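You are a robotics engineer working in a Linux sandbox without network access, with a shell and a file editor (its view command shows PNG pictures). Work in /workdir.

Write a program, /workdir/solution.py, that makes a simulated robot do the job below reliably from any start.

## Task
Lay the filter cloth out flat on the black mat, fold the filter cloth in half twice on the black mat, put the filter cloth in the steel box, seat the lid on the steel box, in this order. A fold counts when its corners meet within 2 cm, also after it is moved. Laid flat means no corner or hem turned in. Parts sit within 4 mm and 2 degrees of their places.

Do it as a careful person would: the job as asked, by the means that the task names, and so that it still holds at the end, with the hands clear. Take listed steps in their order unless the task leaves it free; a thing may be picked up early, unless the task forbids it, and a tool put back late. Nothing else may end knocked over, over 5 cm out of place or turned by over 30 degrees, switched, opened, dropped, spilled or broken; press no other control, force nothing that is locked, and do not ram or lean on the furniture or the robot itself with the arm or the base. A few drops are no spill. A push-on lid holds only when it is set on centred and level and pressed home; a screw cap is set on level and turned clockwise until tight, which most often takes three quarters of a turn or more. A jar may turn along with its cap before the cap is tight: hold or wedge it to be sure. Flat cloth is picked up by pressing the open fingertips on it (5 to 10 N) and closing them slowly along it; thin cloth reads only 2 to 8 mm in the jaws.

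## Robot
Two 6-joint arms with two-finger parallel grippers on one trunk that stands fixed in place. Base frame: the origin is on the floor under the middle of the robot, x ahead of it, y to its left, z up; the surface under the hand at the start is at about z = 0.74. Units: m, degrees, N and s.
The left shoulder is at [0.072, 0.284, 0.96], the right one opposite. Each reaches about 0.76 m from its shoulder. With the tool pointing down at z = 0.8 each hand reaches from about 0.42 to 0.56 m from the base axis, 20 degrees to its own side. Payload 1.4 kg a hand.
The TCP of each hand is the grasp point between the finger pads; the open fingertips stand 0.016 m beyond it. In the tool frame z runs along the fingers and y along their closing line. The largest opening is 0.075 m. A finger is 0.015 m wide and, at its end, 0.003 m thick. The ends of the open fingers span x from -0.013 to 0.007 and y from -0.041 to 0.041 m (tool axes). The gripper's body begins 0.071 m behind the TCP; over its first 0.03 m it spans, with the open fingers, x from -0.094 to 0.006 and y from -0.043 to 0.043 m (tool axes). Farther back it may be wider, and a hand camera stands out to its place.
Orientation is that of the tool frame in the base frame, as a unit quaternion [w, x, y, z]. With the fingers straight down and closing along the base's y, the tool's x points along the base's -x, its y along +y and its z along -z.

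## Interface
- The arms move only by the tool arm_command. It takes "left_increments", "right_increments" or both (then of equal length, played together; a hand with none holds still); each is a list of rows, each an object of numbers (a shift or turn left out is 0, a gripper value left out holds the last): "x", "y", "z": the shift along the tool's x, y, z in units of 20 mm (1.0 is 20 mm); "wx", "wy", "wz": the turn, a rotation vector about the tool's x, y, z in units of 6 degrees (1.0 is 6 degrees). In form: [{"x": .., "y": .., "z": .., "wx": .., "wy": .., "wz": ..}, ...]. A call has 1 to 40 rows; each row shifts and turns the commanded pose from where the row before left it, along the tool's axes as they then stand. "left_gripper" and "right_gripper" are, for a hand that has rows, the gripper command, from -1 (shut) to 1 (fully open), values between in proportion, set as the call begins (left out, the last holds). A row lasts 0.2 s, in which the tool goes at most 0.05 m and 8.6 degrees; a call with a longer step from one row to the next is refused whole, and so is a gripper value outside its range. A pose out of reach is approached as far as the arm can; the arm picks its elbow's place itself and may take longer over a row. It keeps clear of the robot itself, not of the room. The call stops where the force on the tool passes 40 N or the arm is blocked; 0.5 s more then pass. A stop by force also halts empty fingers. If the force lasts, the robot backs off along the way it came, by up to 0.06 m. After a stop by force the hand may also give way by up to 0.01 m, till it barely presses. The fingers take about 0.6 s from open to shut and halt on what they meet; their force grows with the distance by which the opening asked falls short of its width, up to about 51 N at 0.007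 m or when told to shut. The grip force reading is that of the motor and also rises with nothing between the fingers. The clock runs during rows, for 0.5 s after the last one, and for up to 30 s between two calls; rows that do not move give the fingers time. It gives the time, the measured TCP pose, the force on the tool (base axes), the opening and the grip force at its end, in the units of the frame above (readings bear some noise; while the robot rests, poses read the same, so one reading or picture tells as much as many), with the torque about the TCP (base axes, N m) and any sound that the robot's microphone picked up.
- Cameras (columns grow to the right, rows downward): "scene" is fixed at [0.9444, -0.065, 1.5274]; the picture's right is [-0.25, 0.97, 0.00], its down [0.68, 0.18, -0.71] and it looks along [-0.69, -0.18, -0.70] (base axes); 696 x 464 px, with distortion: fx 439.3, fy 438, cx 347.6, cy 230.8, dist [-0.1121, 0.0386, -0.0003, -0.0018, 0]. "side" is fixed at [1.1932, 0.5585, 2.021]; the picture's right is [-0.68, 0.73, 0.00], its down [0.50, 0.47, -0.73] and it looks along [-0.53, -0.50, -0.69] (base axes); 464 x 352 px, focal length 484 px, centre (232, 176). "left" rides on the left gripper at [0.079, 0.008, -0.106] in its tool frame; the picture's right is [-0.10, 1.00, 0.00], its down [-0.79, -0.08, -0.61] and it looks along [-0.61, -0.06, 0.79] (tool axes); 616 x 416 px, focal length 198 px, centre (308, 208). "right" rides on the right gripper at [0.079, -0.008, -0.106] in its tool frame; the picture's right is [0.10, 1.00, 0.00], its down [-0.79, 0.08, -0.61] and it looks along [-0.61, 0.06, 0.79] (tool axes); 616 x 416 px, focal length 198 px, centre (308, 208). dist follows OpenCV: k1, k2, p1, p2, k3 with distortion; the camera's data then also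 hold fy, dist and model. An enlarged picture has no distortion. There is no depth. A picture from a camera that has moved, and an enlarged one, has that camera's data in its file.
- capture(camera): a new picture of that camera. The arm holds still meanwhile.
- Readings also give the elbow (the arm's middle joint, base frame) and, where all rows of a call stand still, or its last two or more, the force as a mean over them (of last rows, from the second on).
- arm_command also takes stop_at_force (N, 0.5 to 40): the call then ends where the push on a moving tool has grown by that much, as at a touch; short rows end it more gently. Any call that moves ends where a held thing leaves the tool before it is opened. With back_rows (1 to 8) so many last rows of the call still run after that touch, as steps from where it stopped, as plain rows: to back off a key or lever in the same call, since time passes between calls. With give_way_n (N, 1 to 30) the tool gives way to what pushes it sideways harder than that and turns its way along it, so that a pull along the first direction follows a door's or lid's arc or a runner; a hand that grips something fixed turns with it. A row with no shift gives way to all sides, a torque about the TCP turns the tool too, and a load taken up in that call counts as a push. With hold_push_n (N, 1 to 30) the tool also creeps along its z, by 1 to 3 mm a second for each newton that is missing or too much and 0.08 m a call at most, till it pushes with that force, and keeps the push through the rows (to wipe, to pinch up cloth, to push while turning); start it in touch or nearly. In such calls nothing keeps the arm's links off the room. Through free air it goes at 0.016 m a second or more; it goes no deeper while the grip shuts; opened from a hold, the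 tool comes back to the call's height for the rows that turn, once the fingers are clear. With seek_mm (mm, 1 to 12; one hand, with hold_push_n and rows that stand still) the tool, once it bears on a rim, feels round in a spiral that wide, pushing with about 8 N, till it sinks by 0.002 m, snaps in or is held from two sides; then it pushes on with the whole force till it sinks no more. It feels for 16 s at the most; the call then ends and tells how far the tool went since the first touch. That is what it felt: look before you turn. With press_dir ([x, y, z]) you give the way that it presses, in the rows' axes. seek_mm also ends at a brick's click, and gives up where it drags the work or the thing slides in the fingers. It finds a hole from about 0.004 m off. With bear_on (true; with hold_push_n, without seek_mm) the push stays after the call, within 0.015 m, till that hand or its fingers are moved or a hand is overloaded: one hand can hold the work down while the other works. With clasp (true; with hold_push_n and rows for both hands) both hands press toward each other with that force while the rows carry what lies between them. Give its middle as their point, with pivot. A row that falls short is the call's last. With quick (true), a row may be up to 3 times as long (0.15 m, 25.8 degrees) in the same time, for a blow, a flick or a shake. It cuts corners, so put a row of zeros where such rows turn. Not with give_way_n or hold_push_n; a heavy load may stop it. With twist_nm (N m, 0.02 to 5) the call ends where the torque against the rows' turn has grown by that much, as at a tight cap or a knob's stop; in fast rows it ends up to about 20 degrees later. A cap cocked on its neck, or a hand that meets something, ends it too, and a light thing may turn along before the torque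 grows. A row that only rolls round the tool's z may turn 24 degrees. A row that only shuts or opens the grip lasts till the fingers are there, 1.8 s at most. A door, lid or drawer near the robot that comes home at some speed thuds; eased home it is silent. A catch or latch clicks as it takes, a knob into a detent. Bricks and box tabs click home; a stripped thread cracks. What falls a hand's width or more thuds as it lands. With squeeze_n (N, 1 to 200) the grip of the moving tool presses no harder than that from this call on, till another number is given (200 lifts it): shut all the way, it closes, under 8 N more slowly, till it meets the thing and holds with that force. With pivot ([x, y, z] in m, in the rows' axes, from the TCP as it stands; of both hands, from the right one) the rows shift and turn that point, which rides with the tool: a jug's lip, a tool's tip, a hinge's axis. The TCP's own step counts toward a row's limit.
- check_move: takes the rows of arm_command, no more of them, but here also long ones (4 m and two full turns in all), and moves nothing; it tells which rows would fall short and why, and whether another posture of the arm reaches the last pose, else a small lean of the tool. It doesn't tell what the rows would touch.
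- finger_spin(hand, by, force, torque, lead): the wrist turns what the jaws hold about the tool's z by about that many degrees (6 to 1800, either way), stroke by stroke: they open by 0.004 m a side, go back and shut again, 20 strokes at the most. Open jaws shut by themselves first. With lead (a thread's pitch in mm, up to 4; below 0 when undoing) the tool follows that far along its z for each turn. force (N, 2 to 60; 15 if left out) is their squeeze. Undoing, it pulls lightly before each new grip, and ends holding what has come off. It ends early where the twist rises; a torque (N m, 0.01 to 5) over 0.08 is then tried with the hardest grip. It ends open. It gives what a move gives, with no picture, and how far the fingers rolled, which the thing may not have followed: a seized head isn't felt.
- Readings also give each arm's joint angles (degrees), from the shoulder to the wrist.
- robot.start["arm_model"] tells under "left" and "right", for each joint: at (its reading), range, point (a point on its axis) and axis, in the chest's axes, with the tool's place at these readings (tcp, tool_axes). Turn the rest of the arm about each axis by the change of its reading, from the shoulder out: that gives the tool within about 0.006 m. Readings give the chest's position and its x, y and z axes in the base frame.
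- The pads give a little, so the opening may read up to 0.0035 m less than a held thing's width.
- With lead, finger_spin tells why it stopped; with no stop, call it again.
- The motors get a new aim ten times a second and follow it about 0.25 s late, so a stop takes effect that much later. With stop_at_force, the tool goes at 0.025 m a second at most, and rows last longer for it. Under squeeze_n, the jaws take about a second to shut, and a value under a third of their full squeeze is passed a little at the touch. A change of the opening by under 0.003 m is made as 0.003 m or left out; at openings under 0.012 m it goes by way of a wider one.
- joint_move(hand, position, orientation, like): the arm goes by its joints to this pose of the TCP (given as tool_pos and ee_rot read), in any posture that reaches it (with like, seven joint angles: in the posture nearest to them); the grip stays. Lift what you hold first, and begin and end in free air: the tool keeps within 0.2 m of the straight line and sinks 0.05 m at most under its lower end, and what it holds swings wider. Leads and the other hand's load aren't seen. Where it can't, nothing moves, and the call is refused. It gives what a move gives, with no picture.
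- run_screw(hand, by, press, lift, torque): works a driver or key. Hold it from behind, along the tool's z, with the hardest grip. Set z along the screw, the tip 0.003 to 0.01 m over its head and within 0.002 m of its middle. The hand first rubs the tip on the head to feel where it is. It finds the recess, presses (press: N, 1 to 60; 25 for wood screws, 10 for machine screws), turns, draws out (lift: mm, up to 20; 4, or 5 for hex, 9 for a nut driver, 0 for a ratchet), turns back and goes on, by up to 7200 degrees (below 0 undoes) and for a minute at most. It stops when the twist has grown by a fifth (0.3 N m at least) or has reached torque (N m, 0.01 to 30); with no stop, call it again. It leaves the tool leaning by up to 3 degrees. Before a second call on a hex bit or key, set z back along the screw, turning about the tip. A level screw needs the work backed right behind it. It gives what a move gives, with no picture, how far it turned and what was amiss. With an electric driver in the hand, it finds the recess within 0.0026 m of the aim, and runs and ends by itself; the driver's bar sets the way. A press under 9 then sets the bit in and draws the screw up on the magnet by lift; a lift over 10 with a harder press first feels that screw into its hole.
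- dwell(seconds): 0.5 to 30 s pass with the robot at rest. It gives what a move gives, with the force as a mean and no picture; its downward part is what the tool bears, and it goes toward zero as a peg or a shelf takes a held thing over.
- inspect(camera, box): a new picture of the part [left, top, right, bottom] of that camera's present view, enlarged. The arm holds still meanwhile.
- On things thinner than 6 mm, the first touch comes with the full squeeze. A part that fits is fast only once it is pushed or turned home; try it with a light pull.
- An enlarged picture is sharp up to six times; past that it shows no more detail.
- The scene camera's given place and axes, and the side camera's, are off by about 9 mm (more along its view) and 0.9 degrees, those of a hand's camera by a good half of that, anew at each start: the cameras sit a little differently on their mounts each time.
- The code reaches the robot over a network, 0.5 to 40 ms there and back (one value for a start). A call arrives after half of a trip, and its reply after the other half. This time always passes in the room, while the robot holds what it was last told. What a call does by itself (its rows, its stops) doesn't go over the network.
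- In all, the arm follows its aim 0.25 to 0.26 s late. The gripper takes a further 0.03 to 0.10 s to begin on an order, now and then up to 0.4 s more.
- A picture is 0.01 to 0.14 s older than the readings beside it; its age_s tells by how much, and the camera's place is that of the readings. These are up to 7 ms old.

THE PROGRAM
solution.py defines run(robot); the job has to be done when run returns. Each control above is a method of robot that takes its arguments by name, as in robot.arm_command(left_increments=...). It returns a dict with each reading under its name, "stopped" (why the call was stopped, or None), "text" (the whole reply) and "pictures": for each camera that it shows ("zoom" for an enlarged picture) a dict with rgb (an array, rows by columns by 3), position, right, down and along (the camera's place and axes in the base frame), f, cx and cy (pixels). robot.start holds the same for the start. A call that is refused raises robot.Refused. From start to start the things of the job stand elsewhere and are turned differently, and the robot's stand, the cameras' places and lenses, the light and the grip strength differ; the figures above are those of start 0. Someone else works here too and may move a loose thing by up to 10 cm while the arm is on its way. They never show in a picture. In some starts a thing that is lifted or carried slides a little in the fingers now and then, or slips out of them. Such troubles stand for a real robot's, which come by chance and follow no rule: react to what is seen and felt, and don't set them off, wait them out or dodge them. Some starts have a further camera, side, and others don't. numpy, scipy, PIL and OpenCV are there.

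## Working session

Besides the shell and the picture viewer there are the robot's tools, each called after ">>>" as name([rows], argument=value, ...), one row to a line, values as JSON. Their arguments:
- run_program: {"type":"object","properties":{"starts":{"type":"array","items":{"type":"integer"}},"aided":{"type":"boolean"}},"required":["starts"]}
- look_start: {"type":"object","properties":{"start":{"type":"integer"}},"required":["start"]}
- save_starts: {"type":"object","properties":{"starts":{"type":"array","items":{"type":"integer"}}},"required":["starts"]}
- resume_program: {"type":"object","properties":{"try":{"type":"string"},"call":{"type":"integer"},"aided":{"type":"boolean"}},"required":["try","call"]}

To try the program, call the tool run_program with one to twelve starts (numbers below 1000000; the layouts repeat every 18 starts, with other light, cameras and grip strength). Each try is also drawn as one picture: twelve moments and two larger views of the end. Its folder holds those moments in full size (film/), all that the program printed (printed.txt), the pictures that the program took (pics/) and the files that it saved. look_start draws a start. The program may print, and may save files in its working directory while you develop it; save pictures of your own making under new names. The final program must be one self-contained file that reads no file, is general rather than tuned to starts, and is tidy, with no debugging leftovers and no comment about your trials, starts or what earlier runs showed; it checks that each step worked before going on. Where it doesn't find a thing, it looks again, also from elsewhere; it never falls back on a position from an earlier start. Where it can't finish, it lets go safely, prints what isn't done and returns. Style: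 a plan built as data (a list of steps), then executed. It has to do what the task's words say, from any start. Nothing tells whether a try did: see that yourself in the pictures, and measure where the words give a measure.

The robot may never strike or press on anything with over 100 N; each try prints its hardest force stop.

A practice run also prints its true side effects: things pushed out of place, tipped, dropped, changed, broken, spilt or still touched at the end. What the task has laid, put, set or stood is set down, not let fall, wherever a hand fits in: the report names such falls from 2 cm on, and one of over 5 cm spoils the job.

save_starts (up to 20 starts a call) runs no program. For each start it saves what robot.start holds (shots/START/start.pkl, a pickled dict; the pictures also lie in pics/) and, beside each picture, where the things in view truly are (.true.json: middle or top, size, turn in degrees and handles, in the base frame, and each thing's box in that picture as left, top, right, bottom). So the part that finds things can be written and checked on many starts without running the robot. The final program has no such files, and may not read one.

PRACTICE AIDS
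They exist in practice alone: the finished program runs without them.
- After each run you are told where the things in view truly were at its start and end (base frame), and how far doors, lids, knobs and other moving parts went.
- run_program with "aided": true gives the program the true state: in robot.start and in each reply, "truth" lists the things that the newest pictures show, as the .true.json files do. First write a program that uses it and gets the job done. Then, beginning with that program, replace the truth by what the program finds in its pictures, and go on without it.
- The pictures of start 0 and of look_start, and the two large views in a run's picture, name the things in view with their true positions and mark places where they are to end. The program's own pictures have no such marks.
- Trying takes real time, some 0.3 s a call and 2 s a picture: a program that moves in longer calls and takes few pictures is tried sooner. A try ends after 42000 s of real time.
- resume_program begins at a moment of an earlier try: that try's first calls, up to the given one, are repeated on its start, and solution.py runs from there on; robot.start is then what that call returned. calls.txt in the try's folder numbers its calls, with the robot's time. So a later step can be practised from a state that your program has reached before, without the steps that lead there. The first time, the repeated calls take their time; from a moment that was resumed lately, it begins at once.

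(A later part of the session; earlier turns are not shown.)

```bash
cd /workdir; cat src/g_cloth_hands.py src/i_box.py
```

```text
# ---------------------------------------------------------------- handling the cloth

CLOTH_SIDE = 0.318
LAYER = 0.002
SCOOP_OPENINGS = {1: 0.034, 2: 0.04}
SCOOP_STEPS = {1: 0.0013, 2: 0.0024}
SCOOP_LEADS = {1: 0.0, 2: 0.008}
SCOOP_DEPTH = 0.62
JAW_SPEED = 0.026
PRESS_FORCE = 2.0
HOVER = 0.09
HOLDING = 0.0011
DOUBLED = 0.00205


def side_of(hand):
    return 1 if hand.name == 'left' else -1


def upright(hand, tip, facing=None, tilt=0.0):
    """Joint angles for this place with the fingers pointing down as nearly as they can, facing so or as now."""
    way = hand.outward(tip)
    roll = np.clip(hand.q[5] if facing is None else facing - way, JOINT_LOW[5], JOINT_HIGH[5])
    guess = np.r_[hand.joints(tip, grip_axes(way, tilt))[:5], roll]
    return hand.reach(tip, grip_axes(way + roll, tilt, way), guess, np.r_[left_of(direction(way)), 0])


def watch_pose(hand, xy):
    """A pose high by the shoulder from which the hand's camera sees this place clear of the fingers."""
    way, far = hand.outward(xy), norm(xy - hand.foot[:2])
    tilt = np.clip(np.arctan2(far - 0.13, 0.45) - rad(8), rad(12), rad(45))
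    return upright(hand, at(hand.foot[:2] + 0.24 * direction(way), 0.33), way, tilt)


def park_pose(hand):
    """A pose off to the arm's own side, out of the other's way and of the cameras' view."""
    way = hand.outward((0, 0)) / 4 + side_of(hand) * rad(55)
    return upright(hand, at(hand.foot[:2] + 0.27 * direction(way), 0.3), way, rad(20))


def tipped(toward, angle):
    """The turn that tips this level direction downward."""
    return turn(np.r_[left_of(toward), 0] * angle)


class Scoop:
    """A grasp in which one finger holds the cloth down and the other sweeps a corner over the mat up against it."""

    press, aims, across, thinnest = 3.0, 2, 0.0, HOLDING
    margin, narrowest, slide, parallax = 0.006, 0.014, 0.85, 0.0025

    def __init__(self, hand, xy, bisector, layers, swing, side, least_tilt):
        self.hand, self.bisector, self.layers, self.least_tilt = hand, bisector, layers, least_tilt
        self.opening, self.step, self.lead = SCOOP_OPENINGS[layers], SCOOP_STEPS[layers], SCOOP_LEADS[layers]
        self.swing = swing
        self.inward = direction(heading(bisector) + self.across + swing)
        self.facing = hand.outward(xy) + wrap(heading(self.inward) + side * np.pi / 2 - hand.outward(xy))
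        self.aim_at(xy)

    def aim_at(self, xy):
        """Take this as the place to be grasped, and tilt the fingers until the arm has room to spare there."""
        hand, self.xy = self.hand, xy
        for self.tilt in np.arange(self.least_tilt, rad(49), rad(2)):
            self.place()
            self.axes = grip_axes(self.facing, self.tilt)
            self.q = hand.joints(at(self.middle), self.leaning(0))
            lifted = hand.joints(at(self.pinch, 0.015), self.leaning(1))
            self.possible = hand.can_take(self.q) and joint_room(lifted) > rad(2)
            if self.possible and min(self.q[2], lifted[2]) > ELBOW_SPARE:
                break
        fingers = hand.fingers(self.q, self.opening)
        self.possible = self.possible and all(thing.gaps(fingers).min() > 0.004 for thing in hand.obstacles.values())
        self.balls = hand.balls(self.q)
        self.cost = (self.tilt / rad(30)) ** 2 + (self.swing / rad(25)) ** 2

    def place(self):
        """Set where the open fingers come down, and where they meet."""
        heel = min(self.tilt / rad(12), 1) * 0.008 * direction(self.facing)
        self.middle = (self.xy + heel + self.inward * (self.opening / 2 - self.margin)
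                       + self.opening / 2 * (self.bisector - self.inward * (self.inward @ self.bisector)))
        self.pinch = self.middle + self.opening / 2 * self.inward

    @property
    def home(self):
        """Where the shut jaws put the corner back as it lay."""
        return self.xy + SCOOP_DEPTH * self.opening * self.bisector

    def leaning(self, shut):
        """Axes that keep the outer finger on the mat and the inner one on the cloth when the jaws are so far shut."""
        return tipped(self.inward, -self.step / max((1 - shut) * self.opening, self.narrowest)) @ self.axes

    def pose(self, height, xy=None, shut=0.0):
        drop = self.step * min((1 - shut) * self.opening / self.narrowest, 1)
        tip = at(self.middle if xy is None else xy, height + 0.005 * np.sin(self.tilt) + drop / 2)
        return self.hand.reach(tip, self.leaning(shut), self.q, self.axes[:, 1])

    def sighted(self, view, within):
        """Where a view from close by shows the place to be taken; None if it is not there."""
        outline = cloth_outline([view])
        if not len(outline.points):
            return None
        corners = [corner.handle for corner in outline.corners if corner.inward @ self.bisector > 0.3]
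        places = sorted(corners, key=lambda xy: norm(xy - self.xy)) + [outline.points[outline.nearest(self.xy)]]
        return next((xy for xy in places if norm(xy - self.xy) < within), None)

    def aimed(self, view, within):
        """Aim anew by a view from close by, which shows a tip that stands up farther off than it is."""
        xy, away = self.sighted(view, within), left_of(self.bisector)
        away = away if away @ direction(self.facing) > 0 else -away
        if xy is not None:
            self.aim_at(xy - max((xy - self.xy) @ away - self.parallax, 0) * away)
        return xy is not None

    def miss(self):
        return self.hand.tip[:2] - self.middle

    def amiss(self, rig):
        return not -0.007 < self.miss() @ self.inward < 0.004 or norm(self.miss()) > 0.008

    def sweeping(self, shares):
        """Joint aims with which the sticking joints slide the fingers to their meeting place, as the jaws shut so far."""
        hand, start = self.hand, self.hand.tip[:2]
        path = np.array([self.pose(-0.003, start + shut * (self.pinch - start), shut) for shut in shares])
        moves, usual = path[-1] - path[0], stiction(hand.q)
        ways = np.where(np.abs(moves) > rad(0.5), np.sign(moves), np.sign(hand.aim - hand.q))
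        pull = hand.bearing(np.r_[self.inward, 0])
        pull = pull * self.lead / norm(hand.pose(hand.q + pull)[0] - hand.tip)
        hand.goal, hand.load = path[-1], hand.load + pull
        return list(path + hand.load + ways * usual * np.where(ways * hand.load < 0, self.slide, 1))

    def lifting(self, stops):
        """Joint angles for stops that are so far inward of the pinch, so high, and point so far toward the cloth."""
        route = [self.hand.q]
        for inward, height, lean in stops:
            route.append(self.hand.reach(at(self.pinch + inward * self.bisector, height),
                                         tipped(self.bisector, -rad(lean)) @ self.axes, route[-1], self.axes[:, 0]))
        return route[1:]

    def hem(self, toward):
        """The heading of the corner's hem that runs more nearly that way."""
        angle = wrap(heading(toward) - heading(self.bisector))
        return heading(toward) - angle + np.copysign(np.pi / 4, angle)

    def carrying(self, hem, yaw, over, bend):
        """Axes that keep a line of this heading level, the cloth yawed, turned over about it and bent at the tips."""
        body = left_of(direction(hem)) * np.sign(left_of(direction(hem)) @ self.bisector)
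        return about_z(yaw) @ tipped(body, over) @ tipped(self.inward, bend - np.pi / 2) @ self.axes


class TipScoop(Scoop):
    """A scoop of a square corner whose tip is turned in."""

    def sighted(self, view, within):
        outline = cloth_outline([view])
        corner = outline.square_corner(outline.nearest(self.xy)) if len(outline.points) > 200 else None
        if corner and corner.doubt < 20 and norm(corner.handle - self.xy) < within:
            return corner.handle
        return super().sighted(view, within)


class EdgeScoop(Scoop):
    """A scoop of a place on the cloth's edge, the bisector standing square to it."""

    def sighted(self, view, within):
        outline = cloth_outline([view])
        xy = outline.crossing(self.xy, self.bisector) if len(outline.points) else None
        return xy if xy is not None and norm(xy - self.xy) < within else None


class Pinch(Scoop):
    """A grasp in which both fingers press on the cloth, either side of the bisector, and gather it up."""

    press, aims, across, inset, parallax = 7.0, 1, np.pi / 2, 0.05, np.inf

    def place(self):
        self.middle = self.pinch = self.xy + self.inset * self.bisector
        self.step = 0.0


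class LinePinch(Pinch, EdgeScoop):
    """A pinch at the end of a printed line."""

    aims, inset = 4, 0.018

    def amiss(self, rig):
        """Whether the fingertips, where they have come down, are off the edge or off the line between them."""
        across, tip = left_of(self.bisector), self.hand.tip
        line = printed_line([rig.glance(self.hand)], tip[:2], self.bisector, (0.0, 0.02), tip[2] - MAT_Z, 0.009)
        note('   line', self.hand.name[0], None if line is None else np.array([(line - self.xy) @ across, (tip[:2] - line) @ across]))
        if line is not None:
            self.xy = self.xy + ((line - self.xy) @ across) * across
            self.place()
        return not -0.007 < self.miss() @ self.bisector < 0.004 or abs(self.miss() @ across) > 0.0015


class Straddle(Pinch):
    """A grasp in which the fingers stand on the mat, either side of a corner, and gather all its layers."""

    press, aims, inset = 4.0, 2, 0.02

    def place(self):
        super().place()
        self.opening = OPEN

    def amiss(self, rig):
        return norm(self.miss()) > 0.005


class Stroke(Scoop):
    """A press on the top layer, from which the fingertips draw it along the bisector."""

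    press, aims = 2.0, 1

    def place(self):
        self.middle = self.pinch = self.xy
        self.opening, self.step, self.lead = 0.018, 0.0, 0.0

    def draw(self, rig, length):
        """Aim farther and farther along, until the fingertips have slid so far; then lift them."""
        hand, start, ahead = self.hand, self.hand.tip[:2], length
        while (left := length - (hand.tip[:2] - start) @ self.bisector) > 0.0015 and ahead < length + 0.03:
            self.pinch, ahead = start + ahead * self.bisector, ahead + max(0.6 * left, 0.002)
            rig.command({hand: list(np.linspace(hand.aim, self.sweeping([0, 1])[-1], 4)[1:])})
            note('   drawn', np.array([(hand.tip[:2] - start) @ self.bisector, (hand.tip[:2] - start) @ left_of(self.bisector), hand.tip[2] - MAT_Z]))
        rig.line({hand: [self.pose(0.04, hand.tip[:2])]}, speed=0.08)


def scoop_options(hand, corner, layers=1, tilts=(0,), swings=(0, 15, -15, 30, -30), kind=Scoop):
    """The scoops of this corner that the hand can make, the easiest first."""
    options = [kind(hand, corner.xy, corner.inward, layers, rad(swing), side, rad(tilt))
               for swing in swings for side in (1, -1) for tilt in tilts]
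    return sorted((scoop for scoop in options if scoop.possible), key=lambda scoop: scoop.cost)


def touch_down(rig, scoops):
    """Set the open fingertips on their places, again where they miss."""
    rig.line({s.hand: [s.pose(0.024)] for s in scoops}, rows=3)
    astray, leads = scoops, dict.fromkeys(scoops, 0.0)
    for left in reversed(range(scoops[0].aims)):
        rig.line({s.hand: [s.pose(0.009, s.middle + leads[s])] for s in astray}, rows=2)
        rig.line({s.hand: [s.pose(-0.003, s.middle + leads[s])] for s in astray}, speed=0.02,
                 loads={s.hand: s.hand.bearing(-s.press * UP) for s in astray})
        note(' miss', *[np.array([s.miss() @ s.bisector, s.miss() @ left_of(s.bisector)]) for s in astray])
        astray = [s for s in astray if s.amiss(rig)]
        if not left or not astray:
            break
        leads = {s: leads[s] - 0.7 * s.miss() for s in astray}
        rig.line({s.hand: [s.pose(0.02, s.middle + leads[s])] for s in astray}, rows=2)


def sweep(rig, scoops):
    """Shut the jaws slowly while each hand follows the place where its fingers are to meet."""
    closed = JAW_SPEED * ROW_TIME * np.arange(max(s.opening for s in scoops) / JAW_SPEED / ROW_TIME + 2)
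    aims = {s.hand: s.sweeping(np.minimum(closed / s.opening, 1)) for s in scoops}
    rig.command({hand: list(np.linspace(hand.aim, path[0], 3)[1:]) for hand, path in aims.items()})
    stage_scoop('ready', scoops)
    rig.command({hand: path[1:] for hand, path in aims.items()}, **rig.set_jaws(dict.fromkeys(aims, 0.0)), squeeze_n=30)
    if max(hand.width for hand in aims) > 0.006:
        rig.rest(0.5)
    note('  swept', *[f'w{s.hand.width * 1e4:.0f} lag {(s.pinch - s.hand.tip[:2]) @ s.inward * 1e3:.0f} z{(s.hand.tip[2] - MAT_Z) * 1e3:.1f}' for s in scoops])
    stage_scoop('shut', scoops)
    for scoop in scoops:
        scoop.pinch = scoop.hand.tip[:2]
    rig.line({s.hand: [s.pose(0.016, s.pinch, 1)] for s in scoops}, speed=0.1)


def take(rig, scoops, within=0.025):
    """Look closely, set the open fingers down and sweep the cloth up; whether all hands hold it."""
    idle = {hand: park_pose(hand) for hand in rig.hands if all(s.hand is not hand for s in scoops) and hand.opening}
    for tried, steeper in enumerate((1.0, 1.4, 0.5)):
        if not rig.travel({s.hand: s.pose(HOVER) for s in scoops} | idle, openings={s.hand: s.opening for s in scoops}):
            return False
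        idle = {}
        for scoop in scoops:
            scoop.step *= steeper
            if not scoop.aimed(rig.look(scoop.hand.name), within + 0.01 * tried):
                note('aim failed')
                return False
        touch_down(rig, scoops)
        note(*[f'press {s.hand.name[0]} {(s.xy * 1e3).round()} in {np.degrees(heading(s.inward)):.0f} face {np.degrees(s.facing):.0f} tilt {np.degrees(s.tilt):.0f} z{(s.hand.tip[2] - MAT_Z) * 1e3:.0f} off {s.miss() @ s.bisector * 1e3:.0f},{s.miss() @ left_of(s.bisector) * 1e3:.0f} F{s.hand.force[2]:.0f} step {s.step * 1e3:.1f} |' for s in scoops])
        stage_scoop('down', scoops)
        sweep(rig, scoops)
        stage_scoop('held', scoops)
        scoops = [s for s in scoops if s.hand.width < s.thinnest]
        if not scoops:
            return True
        rig.line({s.hand: [s.pose(0.008, s.home, 1)] for s in scoops}, speed=0.05)
        let_go(rig, [scoop.hand for scoop in scoops])
    return False


def left_behind(rig, scoop, beyond):
    """Whether a layer sticks out so far beyond the outer finger, now that the hand has lifted the corner."""
    view, (tip, axes) = rig.glance(scoop.hand), scoop.hand.pose()
    outer = -axes[:, 1] * np.sign(scoop.axes[:2, 1] @ scoop.inward)
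    edge = largest_patch(cloth_pixels(view))[0][:, ::-1]
    stage_left(scoop, ((view.rays(edge) - unit(tip - view.place)) @ outer).max(initial=0))
    return ((view.rays(edge) - unit(tip - view.place)) @ outer > beyond).sum() > 5


def lay_back(rig, scoops):
    """Put scooped corners back where they lay."""
    rig.line({s.hand: [s.pose(0.035, s.pinch, 1), s.pose(0.01, s.home, 1)] for s in scoops}, speed=0.1)
    let_go(rig, [scoop.hand for scoop in scoops])


def let_go(rig, hands, opening=0.018):
    """Open the fingers a little and draw them back off the cloth."""
    rig.grip(dict.fromkeys(hands, opening), rows=2)
    routes = {}
    for hand in hands:
        tip, axes = hand.pose()
        routes[hand] = [hand.reach(tip - back * axes[:, 2] + up * UP, axes, hand.q)
                        for back, up in ((0.024, 0.006), (0.04, 0.03))]
    rig.line(routes, speed=0.12)


def pinch_anywhere(rig, outline):
    """Pinch the cloth up where it is deepest and a hand gets at it; that hand, or None."""
    depth = cv2.distanceTransform(np.uint8(outline.mask), cv2.DIST_L2, 3)[::12, ::12]
    cells = np.argwhere(depth > 8)
    for xy in TABLE_GRID.place(12 * cells[np.argsort(-depth[tuple(cells.T)])])[:80]:
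        hand = min(rig.hands, key=lambda hand: norm(xy - hand.foot[:2]))
        low, high = (upright(hand, at(xy, height), hand.outward(xy)) for height in (0.002, 0.12))
        clear = all(thing.gaps(hand.fingers(low, 0.04)).min() > 0.006 for thing in rig.obstacles.values())
        if clear and not rig.obstacles['lid'].outside(xy) < 0 and norm(hand.pose(low)[0] - at(xy)) < 0.006:
            rig.travel({hand: high, rig.other(hand): park_pose(rig.other(hand))}, openings={hand: 0.04})
            rig.line({hand: [upright(hand, at(xy, 0.03))]}, speed=0.12)
            rig.line({hand: [low]}, speed=0.03, loads={hand: hand.bearing(-PRESS_FORCE * UP, low)})
            rig.grip({hand: 0.0}, rows=9, squeeze_n=30)
            rig.line({hand: [high]}, speed=0.12)
            return hand if hand.width > HOLDING else None
    return None


def put_down(rig):
    """Lower whatever the hands still hold to just over the mat, and let it go."""
    for hand in rig.hands:
        if hand.opening == 0 and hand.width > HOLDING and hand.tip[2] > MAT_Z + 0.04:
            side = side_of(hand)
            place = np.clip(hand.tip[:2] * [1, side], [-0.12, 0.08], [0.05, 0.14]) * [1, side]
            rig.line({hand: [upright(hand, at(place, 0.015))]}, speed=0.15)
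        if hand.opening == 0:
            let_go(rig, [hand], 0.03)


# ---------------------------------------------------------------- into the box

TOW_LENGTH = 0.15
TOW_STEER = rad(60)
TOW_END = np.array([0.105, 0.005])


def towing(xy, lie, box, way):
    """The stops of a towed corner that bring the cloth round, like a trailer, and in along this diagonal of the box."""
    stops, across = [], left_of(way)
    end = box.middle + TOW_END @ [way, across]
    while (along := (xy - end) @ way) < 0 and len(stops) < 240:
        off, tail = abs((xy - end) @ across), (xy - TOW_LENGTH * direction(lie) - end) @ across
        ahead = min(along + 0.06, 0.01 if off < 0.064 else -0.2 - off / 2)
        target = end + ahead * way - 0.7 * tail * np.clip(-(along + 0.06) / 0.1, 0, 1) * across
        steer = np.clip(wrap(heading(target - xy) - lie), -TOW_STEER, TOW_STEER)
        xy, lie = xy + 0.005 * direction(lie + steer), lie + np.sin(steer) * 0.005 / TOW_LENGTH
        height = np.interp(along, [-0.2, -0.1, 0], [0.075, 0.05, 0.012]) - np.interp(box.outside(xy), [0.05, 0.13], [0, 0.04])
        stops.append((at(xy, height), lie + 0.3 * steer))
    return stops[::-10][::-1]


def box_cloth(job):
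    """Take the folded cloth by its closed corner, and tow it over the mat and the rim into the box."""
    rig, box, hand = job.rig, job.box, job.rig.right
    corner = folded_corners(job)[2 if job.hem_side > 0 else 1]
    options = scoop_options(hand, corner, 1, (0,), (0,), Straddle)
    grip = next((grip for grip in options if direction(grip.facing) @ corner.inward < 0), None)
    if not grip or not take(rig, [grip], 0.02):
        raise Failed('the folded cloth cannot be taken')
    way = heading(-job.site.ahead - job.site.left)
    route = [hand.q]
    for tip, facing in towing(grip.pinch, grip.facing, box, direction(way + wrap(box.yaw + np.pi / 4 - way, np.pi / 2))):
        roll = np.clip(wrap(facing - hand.outward(tip)), -rad(108), rad(108))
        route.append(hand.reach(tip, grip_axes(hand.outward(tip) + roll), route[-1]))
        note('  stop', tip - [0, 0, MAT_Z], f'facing {np.degrees(facing):.0f} roll {np.degrees(route[-1][5]):.0f} tilt {np.degrees(np.arccos(min(1,-hand.pose(route[-1])[1][2,2]))):.0f} short {norm(hand.pose(route[-1])[0]-tip)*1e3:.0f}')
    if not rig.line({hand: route[1:]}, speed=0.12) or hand.width < HOLDING:
        raise Spoilt('the cloth was lost on the way')
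    stage_tow(-1, grip)
    let_go(rig, [hand], 0.02)


def boxed(job):
    """Whether the cloth shows in the box's opening, and nowhere outside it."""
    grid = Grid(job.box.middle - 0.2, job.box.middle + 0.2, 0.002)
    beyond = job.box.outside(grid.xy)
    shown = [grid.draw(view, cloth_pixels(view) & ~view.hidden, MAT_Z + BOX_RIM) > 0.5 for view in job.views]
    inside, outside = ([(cloth & part).sum() * grid.step ** 2 for cloth in shown] for part in (beyond < 0, beyond > 0.005))
    note('boxed', np.array(inside) * 10, np.array(outside) * 10)
    return max(inside) > 0.008 and min(sorted(outside)[-2:]) < 0.0004
```

```bash
cd /workdir; cat src/j_lid.py src/y_job.py src/e_setup.py src/z_run.py
```

```text
# ---------------------------------------------------------------- the lid

LID_WEIGHT = 4.0
KNOB_BITE = 0.012
KNOB_WIDTHS = (0.024, 0.036)
CARRY_HEIGHT = LID_ON_BOX + 0.028
SEATING_SHY = 0.003
NUDGE = 0.008
FINGER_FRONT = 0.006


def overhead_pose(hand, square, ahead):
    """A pose from which the hand's camera looks down on the square, so far ahead of its middle."""
    way = hand.outward(square.middle)
    facing = way + np.pi / 2 + wrap(square.yaw - way, np.pi / 2)
    axes = grip_axes(facing, rad(20), facing - rad(120))
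    camera = at(square.middle + ahead * direction(facing), square.height + 0.39)
    return hand.reach(camera + axes @ (TCP_TO_TIP - hand.survey.mount[hand.name][0]), axes)


def knob_joints(hand, lid, axes, back=0.0, rise=0.0):
    return hand.joints(at(lid.middle, lid.height + KNOB_MIDDLE + rise) + (KNOB_BITE - back) * axes[:, 2], axes)


def knob_axes(hand, lid, goals):
    """The most upright axes with which the hand holds the knob both here and at the goals."""
    for elbow, intrusion in ((ELBOW_SPARE + rad(5), 0.0), (ELBOW_SPARE, 0.0), (0.0, 0.0), (0.0, 0.006), (0.0, 0.012)):
        for tilt in rad(np.arange(0, 53, 2)):
            for swing in rad([0, 15, -15, 30, -30]):
                axes = grip_axes(hand.outward(lid.middle) + swing, tilt)
                poses = (knob_joints(hand, place, about_z(wrap(place.yaw - lid.yaw, np.pi / 2)) @ axes, rise=rise)
                         for place in [lid] + goals for rise in (0.004, CARRY_HEIGHT - place.height))
                if all(q[2] > elbow and hand.can_take(q, intrusion) for q in poses):
                    return axes
    raise Failed('the lid is out of reach')


class Carried:
    """The lid in a hand, as it was last seen."""

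    def __init__(self, hand, lid):
        self.hand = hand
        self.fix(lid)

    def fix(self, lid):
        tip, axes = self.hand.pose()
        level = turn(np.r_[left_of(lid.slope), 0])
        self.lid = lid
        self.offset, self.axes = level @ (tip - at(lid.middle, lid.height)), level @ axes

    def joints(self, xy, height, yaw):
        turned = about_z(wrap(yaw - self.lid.yaw, np.pi / 2))
        return self.hand.joints(at(xy, height) + turned @ self.offset, turned @ self.axes)

    def expected(self):
        """Where the lid is now, if it has not slid."""
        tip, axes = self.hand.pose()
        turned = axes @ self.axes.T
        middle = tip - turned @ self.offset
        return Square(middle, self.lid.yaw + heading(turned[:, 0]), LID_HALF, middle[2] - MAT_Z, -turned[:2, 2])

    def held(self):
        return KNOB_WIDTHS[0] < self.hand.width < KNOB_WIDTHS[1]

    def move(self, rig, stops, speed, **extras):
        went = rig.line({self.hand: [self.joints(*stop) for stop in stops]}, speed, **extras)
        if not went or not self.held():
            raise Failed('the lid met something' if self.held() else 'the lid is not in the hand')

    def look(self, views):
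        """Learn from these pictures how the lid has slid in the hand."""
        lid = self.expected()
        near = 2.0 * (norm(SEARCH_GRID.xy - lid.middle, axis=-1) < 0.025)
        seen = fit_lid(views, lid) or fit_lid(views, search_square(
            views, LID_HALF, lid.height, lid.yaw + rad(np.arange(-15, 16, 3)), near)[0])
        stage_lid('carried', lid, seen)
        self.fix(seen or lid)
        return self.expected()

    def set_down(self, rig, place):
        """Carry the lid to this place on the table, lower it and let it go."""
        now = self.expected()
        self.move(rig, [(now.middle, CARRY_HEIGHT, now.yaw), (place.middle, CARRY_HEIGHT, place.yaw),
                        (place.middle, LID_ON_TABLE + 0.015, place.yaw)], 0.12)
        self.move(rig, [(place.middle, LID_ON_TABLE, place.yaw)], 0.03)
        leave_knob(rig)


def take_lid(job, goals):
    """Grip the knob and lift the lid clear of the box's rim."""
    rig, hand, lid = job.rig, job.rig.right, job.lid
    for name in ('lid', 'knob', 'box') if lid.height > BOX_RIM - 0.01 else ('lid', 'knob'):
        rig.obstacles.pop(name, None)
    axes, rise = knob_axes(hand, lid, goals), 0.0 if lid.half else 0.004
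    note('knob tilt', round(np.degrees(np.arccos(-axes[2, 2]))))
    rig.travel({hand: knob_joints(hand, lid, axes, 0.05, 0.03), rig.left: watch_pose(rig.left, goals[0].middle)},
               openings={hand: 0.065})
    if lid.half:
        views = rig.close_views([rig.left], [at(lid.middle, lid.height)], 0.17) + [rig.glance(hand)]
        lid = fit_lid(views, lid)
        stage_lid('before grip', job.lid, lid)
        if lid is None:
            job.lid = find_lid(views, job.box) or job.lid
            raise Failed('the lid is no longer where it was')
    if not rig.line({hand: [knob_joints(hand, lid, axes, back, rise + 0.1 * back) for back in (0.03, 0)]}, speed=0.07):
        raise Failed('the fingers met the lid')
    rig.settle([hand], 0.002)
    rig.grip({hand: 0.0}, rows=4, squeeze_n=200)
    closing = unit(axes[:2, 1])
    middle = lid.middle + ((hand.tip[:2] - lid.middle) @ closing) * closing
    job.carried = carried = Carried(hand, Square(middle, lid.yaw, LID_HALF, lid.height))
    carried.move(rig, [(middle, lid.height + 0.002, lid.yaw)], 0.05)
    hand.burden = LID_WEIGHT
    carried.move(rig, [(middle, lid.height + 0.015, lid.yaw), (middle, CARRY_HEIGHT + 6 * rise, lid.yaw)], 0.1)
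    return carried


def draw_back(rig, hand):
    tip, axes = hand.pose()
    rig.line({hand: [hand.reach(tip - 0.035 * axes[:, 2] + 0.03 * UP, axes, hand.q)]}, speed=0.12)


def leave_knob(rig):
    hand = rig.right
    hand.burden = 0.0
    rig.play({hand: [hand.q]})
    rig.grip({hand: 0.06}, rows=3)
    draw_back(rig, hand)


def parking_place(job):
    """A place on the table behind the box, clear of the mat."""
    behind = max(job.box.corners()[:, 0].max() + LID_HALF + 0.03, np.clip(job.lid.middle[0], 0.135, 0.18))
    return Square((behind, -0.34), 0.0, LID_HALF, LID_ON_TABLE)


def lid_aside(job):
    site = Square(job.site.middle, heading(job.site.ahead), CLOTH_SIDE / 2)
    corners = job.lid.corners()
    return site.outside(np.linspace(corners, np.roll(corners, 1, 0), 20)).min() > 0.022


def park_lid(job):
    place = parking_place(job)
    take_lid(job, [place]).set_down(job.rig, place)


def bring_over_box(job, carried, beside):
    """Measure the box with the lid held beside it, and carry the lid over it; again if the box moves meanwhile."""
    rig, last = job.rig, None
    for _ in range(3):
        carried.move(rig, [(beside.middle, CARRY_HEIGHT, beside.yaw)], 0.15)
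        views = rig.close_views([rig.left], [at(job.box.middle, BOX_RIM), at(beside.middle, BOX_RIM)], 0.19)
        lid = carried.look(views)
        box = fit_box(hide(views, lid), job.box) or find_box(views, lid)
        stage_box('beside', box)
        if box is None:
            break
        job.box = box
        carried.move(rig, [(box.middle, CARRY_HEIGHT, box.yaw)], 0.12)
        views = rig.close_views([rig.left], [at(box.middle, BOX_RIM)], 0.15)
        under = fit_box(hide(views, carried.look(views)), box)
        stage_box('under lid', under)
        if any(other and norm(other.middle - box.middle) < most for other, most in ((under, 0.012), (last, 0.003))):
            return box
        last = box
    raise Failed('the box is not where it was')


def nudge(rig, hand, way, length):
    """Move the fingertips so far this level way, pushing harder where they fall short."""
    push, end = np.r_[way, 0], hand.tip + length * np.r_[way, 0]
    goal = hand.shifted(hand.q, end)
    for force in (1, 2, 3, 4.5):
        rig.line({hand: [goal]}, speed=0.025, loads={hand: hand.bearing(force * push)})
        note('   nudged', force, np.array([(end - hand.tip) @ push, (end - hand.tip) @ np.r_[left_of(way), 0], end[2] - hand.tip[2]]))
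        if (end - hand.tip) @ push < 0.002:
            break


def seat_lid(job):
    """Set the lid down a little short of its place, and nudge it sideways and then ahead, so that its lip drops in."""
    rig, hand, box = job.rig, job.rig.right, job.box
    beside = Square(box.middle + [0.19, 0], box.yaw, LID_HALF, CARRY_HEIGHT)
    carried = take_lid(job, [Square(box.middle, box.yaw, LID_HALF, LID_ON_BOX), beside])
    box = bring_over_box(job, carried, beside)
    facing = heading(-hand.pose()[1][:, 0])
    ahead = direction(facing + wrap(box.yaw - facing, np.pi / 2))
    aside = left_of(ahead) * (-1) ** job.tries[seat_lid]
    aim = box.middle - SEATING_SHY * (ahead + aside)
    carried.move(rig, [(aim, LID_ON_BOX + 0.013, box.yaw)], 0.05, rows=3)
    rig.settle([hand], 0.0012, 3)
    carried.move(rig, [(aim, LID_ON_BOX + 0.003, box.yaw)], 0.02)
    hand.burden = 0.0
    rig.play({hand: [hand.q]})
    stage_lid('unloaded', carried.expected(), None, aim)
    (tip, axes), knob, play = hand.pose(), carried.expected().middle, 0.005
    rig.grip({hand: 2 * (KNOB_RADIUS + play)}, rows=3)
    stage_lid('let go', carried.expected(), None, aim)
    nudge(rig, hand, aside, play + NUDGE)
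    stage_lid('nudged aside', carried.expected(), None, aim)
    knob = at(knob + max((hand.tip - tip)[:2] @ aside - play, 0) * aside, LID_ON_BOX + KNOB_MIDDLE + 0.002)
    behind = knob - (KNOB_RADIUS + FINGER_FRONT + 0.012) * np.r_[ahead, 0]
    ready = hand.reach(behind, axes, hand.q)
    rig.line({hand: [ready]}, speed=0.06, openings={hand: 0.06})
    rig.grip({hand: 0.013}, rows=2)
    stage_lid('behind', carried.expected(), None, aim)
    nudge(rig, hand, ahead, (behind - hand.tip)[:2] @ ahead + 0.018 + NUDGE)
    stage_lid('nudged ahead', carried.expected(), None, aim)
    rig.line({hand: [ready]}, speed=0.08)
    draw_back(rig, hand)


def seated(job):
    """Whether the lid lies level on the rim, and no part of the rim shows beside it from above."""
    rig, lid = job.rig, job.lid
    if not lid.half or lid.height < BOX_RIM or norm(lid.middle - job.box.middle) > 0.03:
        return False
    above = []
    for ahead in (-0.01, 0.06):
        rig.travel({rig.right: overhead_pose(rig.right, lid, ahead)})
        above.append(rig.zoom(rig.look('right'), [at(lid.middle, lid.height)], 0.14))
    lid = fit_lid(rig.close_views([rig.left], [at(lid.middle, lid.height)], 0.14) + above, lid)
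    stage_lid('END', job.lid, lid)
    return (lid is not None and lid.height < LID_ON_BOX + 0.0018 and norm(lid.slope) < rad(0.85)
            and not any([rim_shows(view, lid) for view in above]))


# ---------------------------------------------------------------- the job

TIME_LIMIT = 1800
HEAP_FOCUS, MAT_FOCUS, STEEL_FOCUS = np.array([-0.06, 0.2]), np.array([-0.02, 0.04]), np.array([0.05, -0.3])
VANTAGES = np.array([[0.0, -0.12], [0.05, -0.3], [0.2, -0.2], [-0.1, -0.35]])


class Job:
    """The robot, and the things as they were last seen."""

    def __init__(self, rig):
        self.rig, self.site, self.tries = rig, choose_site(rig), Counter()
        self.cloth = self.tips = self.box = self.lid = self.carried = None
        self.views, self.shunned, self.mended = [], [], []
        self.lays = self.misses = self.setbacks = self.hem_side = 0
        self.shovelled = False

    def track(self, views):
        """Follow the lid and the box in these views, search for them where they have moved, and keep clear of them."""
        lid, box = self.lid, self.box
        self.lid = lid = lid and lid.half and fit_lid(views, lid) or find_lid(views, box) or lid
        if lid and lid.height < BOX_RIM:
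            self.box = box = box and fit_box(hide(views, lid), box) or find_box(views, lid) or box
        if lid and box:
            self.rig.obstacles.update(box=Square(box.middle, box.yaw, BOX_HALF + 0.0015, BOX_RIM),
                                      lid=Square(lid.middle, lid.yaw, LID_HALF, lid.height),
                                      knob=Square(lid.middle, 0.0, KNOB_RADIUS, lid.height + KNOB_TOP))
            stage_things(self)

    def look(self, focus):
        """Stand back, and see the things with all cameras, closely round the focus."""
        rig = self.rig
        rig.travel({hand: watch_pose(hand, focus) for hand in rig.hands})
        hands = [view for view in map(rig.look, HANDS) if view.registered]
        steel = rig.fixed_views([at(STEEL_FOCUS)], 0.28)
        self.views = hands + (steel if focus is STEEL_FOCUS else rig.fixed_views([at(focus)], 0.25))
        self.cloth, self.tips = cloth_outline(self.views), None
        stage(f'area {self.cloth.area:.4f}')
        self.track(steel + hands)


def steel_found(job):
    return job.box is not None and job.lid is not None


def find_steel(job):
    """Look closely for the box and the lid, each time from elsewhere."""
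    rig, place = job.rig, VANTAGES[job.tries[find_steel] % len(VANTAGES)]
    rig.travel({hand: watch_pose(hand, place) for hand in rig.hands})
    job.track(rig.close_views(rig.hands, [at(STEEL_FOCUS)], 0.28))


Step = namedtuple('Step', 'name act check focus tries needs_last')
PLAN = (
    Step('find the box and the lid', find_steel, steel_found, HEAP_FOCUS, 5, False),
    Step('make room for the cloth', park_lid, lid_aside, HEAP_FOCUS, 6, False),
    Step('spread the cloth out', spread_cloth, lies_open, MAT_FOCUS, 40, False),
    Step('lay its corners flat', flatten_tips, lies_flat, MAT_FOCUS, 24, True),
    Step('turn the cloth the right way', turn_over, lies_ready, MAT_FOCUS, 2, True),
    Step('fold the cloth in half', fold_once, folded_once, MAT_FOCUS, 10, True),
    Step('fold the cloth in half again', fold_again, folded_twice, MAT_FOCUS, 12, True),
    Step('put the cloth in the box', box_cloth, boxed, STEEL_FOCUS, 10, True),
    Step('seat the lid on the box', seat_lid, seated, STEEL_FOCUS, 8, False),
)


def free_hands(job):
    """Set down whatever the hands still hold."""
    rig, carried, job.carried = job.rig, job.carried, None
    for _ in range(3):
        if carried and carried.hand.opening == 0 and carried.held():
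            with suppress(Failed):
                carried.set_down(rig, parking_place(job))
    if carried and carried.hand.opening == 0:
        leave_knob(rig)
    put_down(rig)


def execute(job, plan):
    """Try each step until its check holds, going back where earlier work has come undone; the steps left."""
    done = 0
    while done < len(plan):
        step = plan[done]
        if step.check(job):
            done += 1
        elif step.needs_last and not plan[done - 1].check(job):
            done -= 1
        elif job.tries[step.act] >= step.tries or job.rig.time > TIME_LIMIT:
            break
        else:
            job.tries[step.act] += 1
            note('####', step.name, job.tries[step.act])
            focus = step.focus
            try:
                step.act(job)
            except (Failed, job.rig.robot.Refused) as trouble:
                print(f'{step.name}: {trouble}')
                job.setbacks += 3 if isinstance(trouble, Spoilt) else 1
                focus = MAT_FOCUS if step.needs_last else focus
            free_hands(job)
            job.look(focus)
    return plan[done:]


# ---------------------------------------------------------------- getting ready

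def start_survey(robot):
    """Find the mat and fit the fixed cameras to it."""
    pictures = dict(robot.start['pictures'])
    fixed = [name for name in ('scene', 'side') if name in pictures]
    for camera in fixed * 3:
        view = View(camera, pictures[camera])
        mat = find_mat(view)
        if mat is not None:
            break
        pictures[camera] = robot.capture(camera=camera)['pictures'][camera]
    else:
        raise Failed('the mat is not in view')
    survey = Survey(robot.start, *mat)
    survey.white[camera] = view.white
    for camera in fixed:
        view = survey.view(camera, pictures[camera])
        measure_white(view)
        survey.register(view)
        measure_white(view)
        survey.white[camera] = view.white
        survey.fixed[camera] = pictures[camera]
    return survey


def survey_poses(hand):
    """Poses high over the table from which the hand's camera sees the sides of the mat."""
    middle = hand.outward((0, 0))
    inward = -1 if hand.name == 'left' else 1
    poses = []
    for swing, reach, height, tilt, roll in ((-18, 0.33, 0.27, 8, 25), (-12, 0.42, 0.20, 12, -20),
                                             (-25, 0.47, 0.16, 20, 60), (-22, 0.40, 0.25, 42, 0)):
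        way = middle + inward * rad(swing)
        poses.append(hand.reach(at(hand.foot[:2] + reach * direction(way), height),
                                grip_axes(way + inward * rad(roll), rad(tilt), way)))
    return poses


def learn_arms(rig):
    """Show each hand's camera the mat from several poses."""
    views = {hand: [] for hand in rig.hands}
    for poses in zip(*[survey_poses(hand) for hand in rig.hands]):
        rig.swing(dict(zip(rig.hands, poses)))
        for hand in rig.hands:
            view = rig.look(hand.name)
            if view.registered and measure_white(view):
                rig.survey.white[hand.name] = view.white
            views[hand].append(view)
    for hand in rig.hands:
        rig.survey.register_fingers(hand.name, views[hand])


def run(robot):
    left = PLAN
    try:
        rig = Rig(robot, start_survey(robot))
        learn_arms(rig)
        left = execute(Job(rig), PLAN)
    except (Failed, robot.Refused) as trouble:
        print(trouble)
    print('Not done: ' + '; '.join(step.name for step in left) if left else 'Done.')
```

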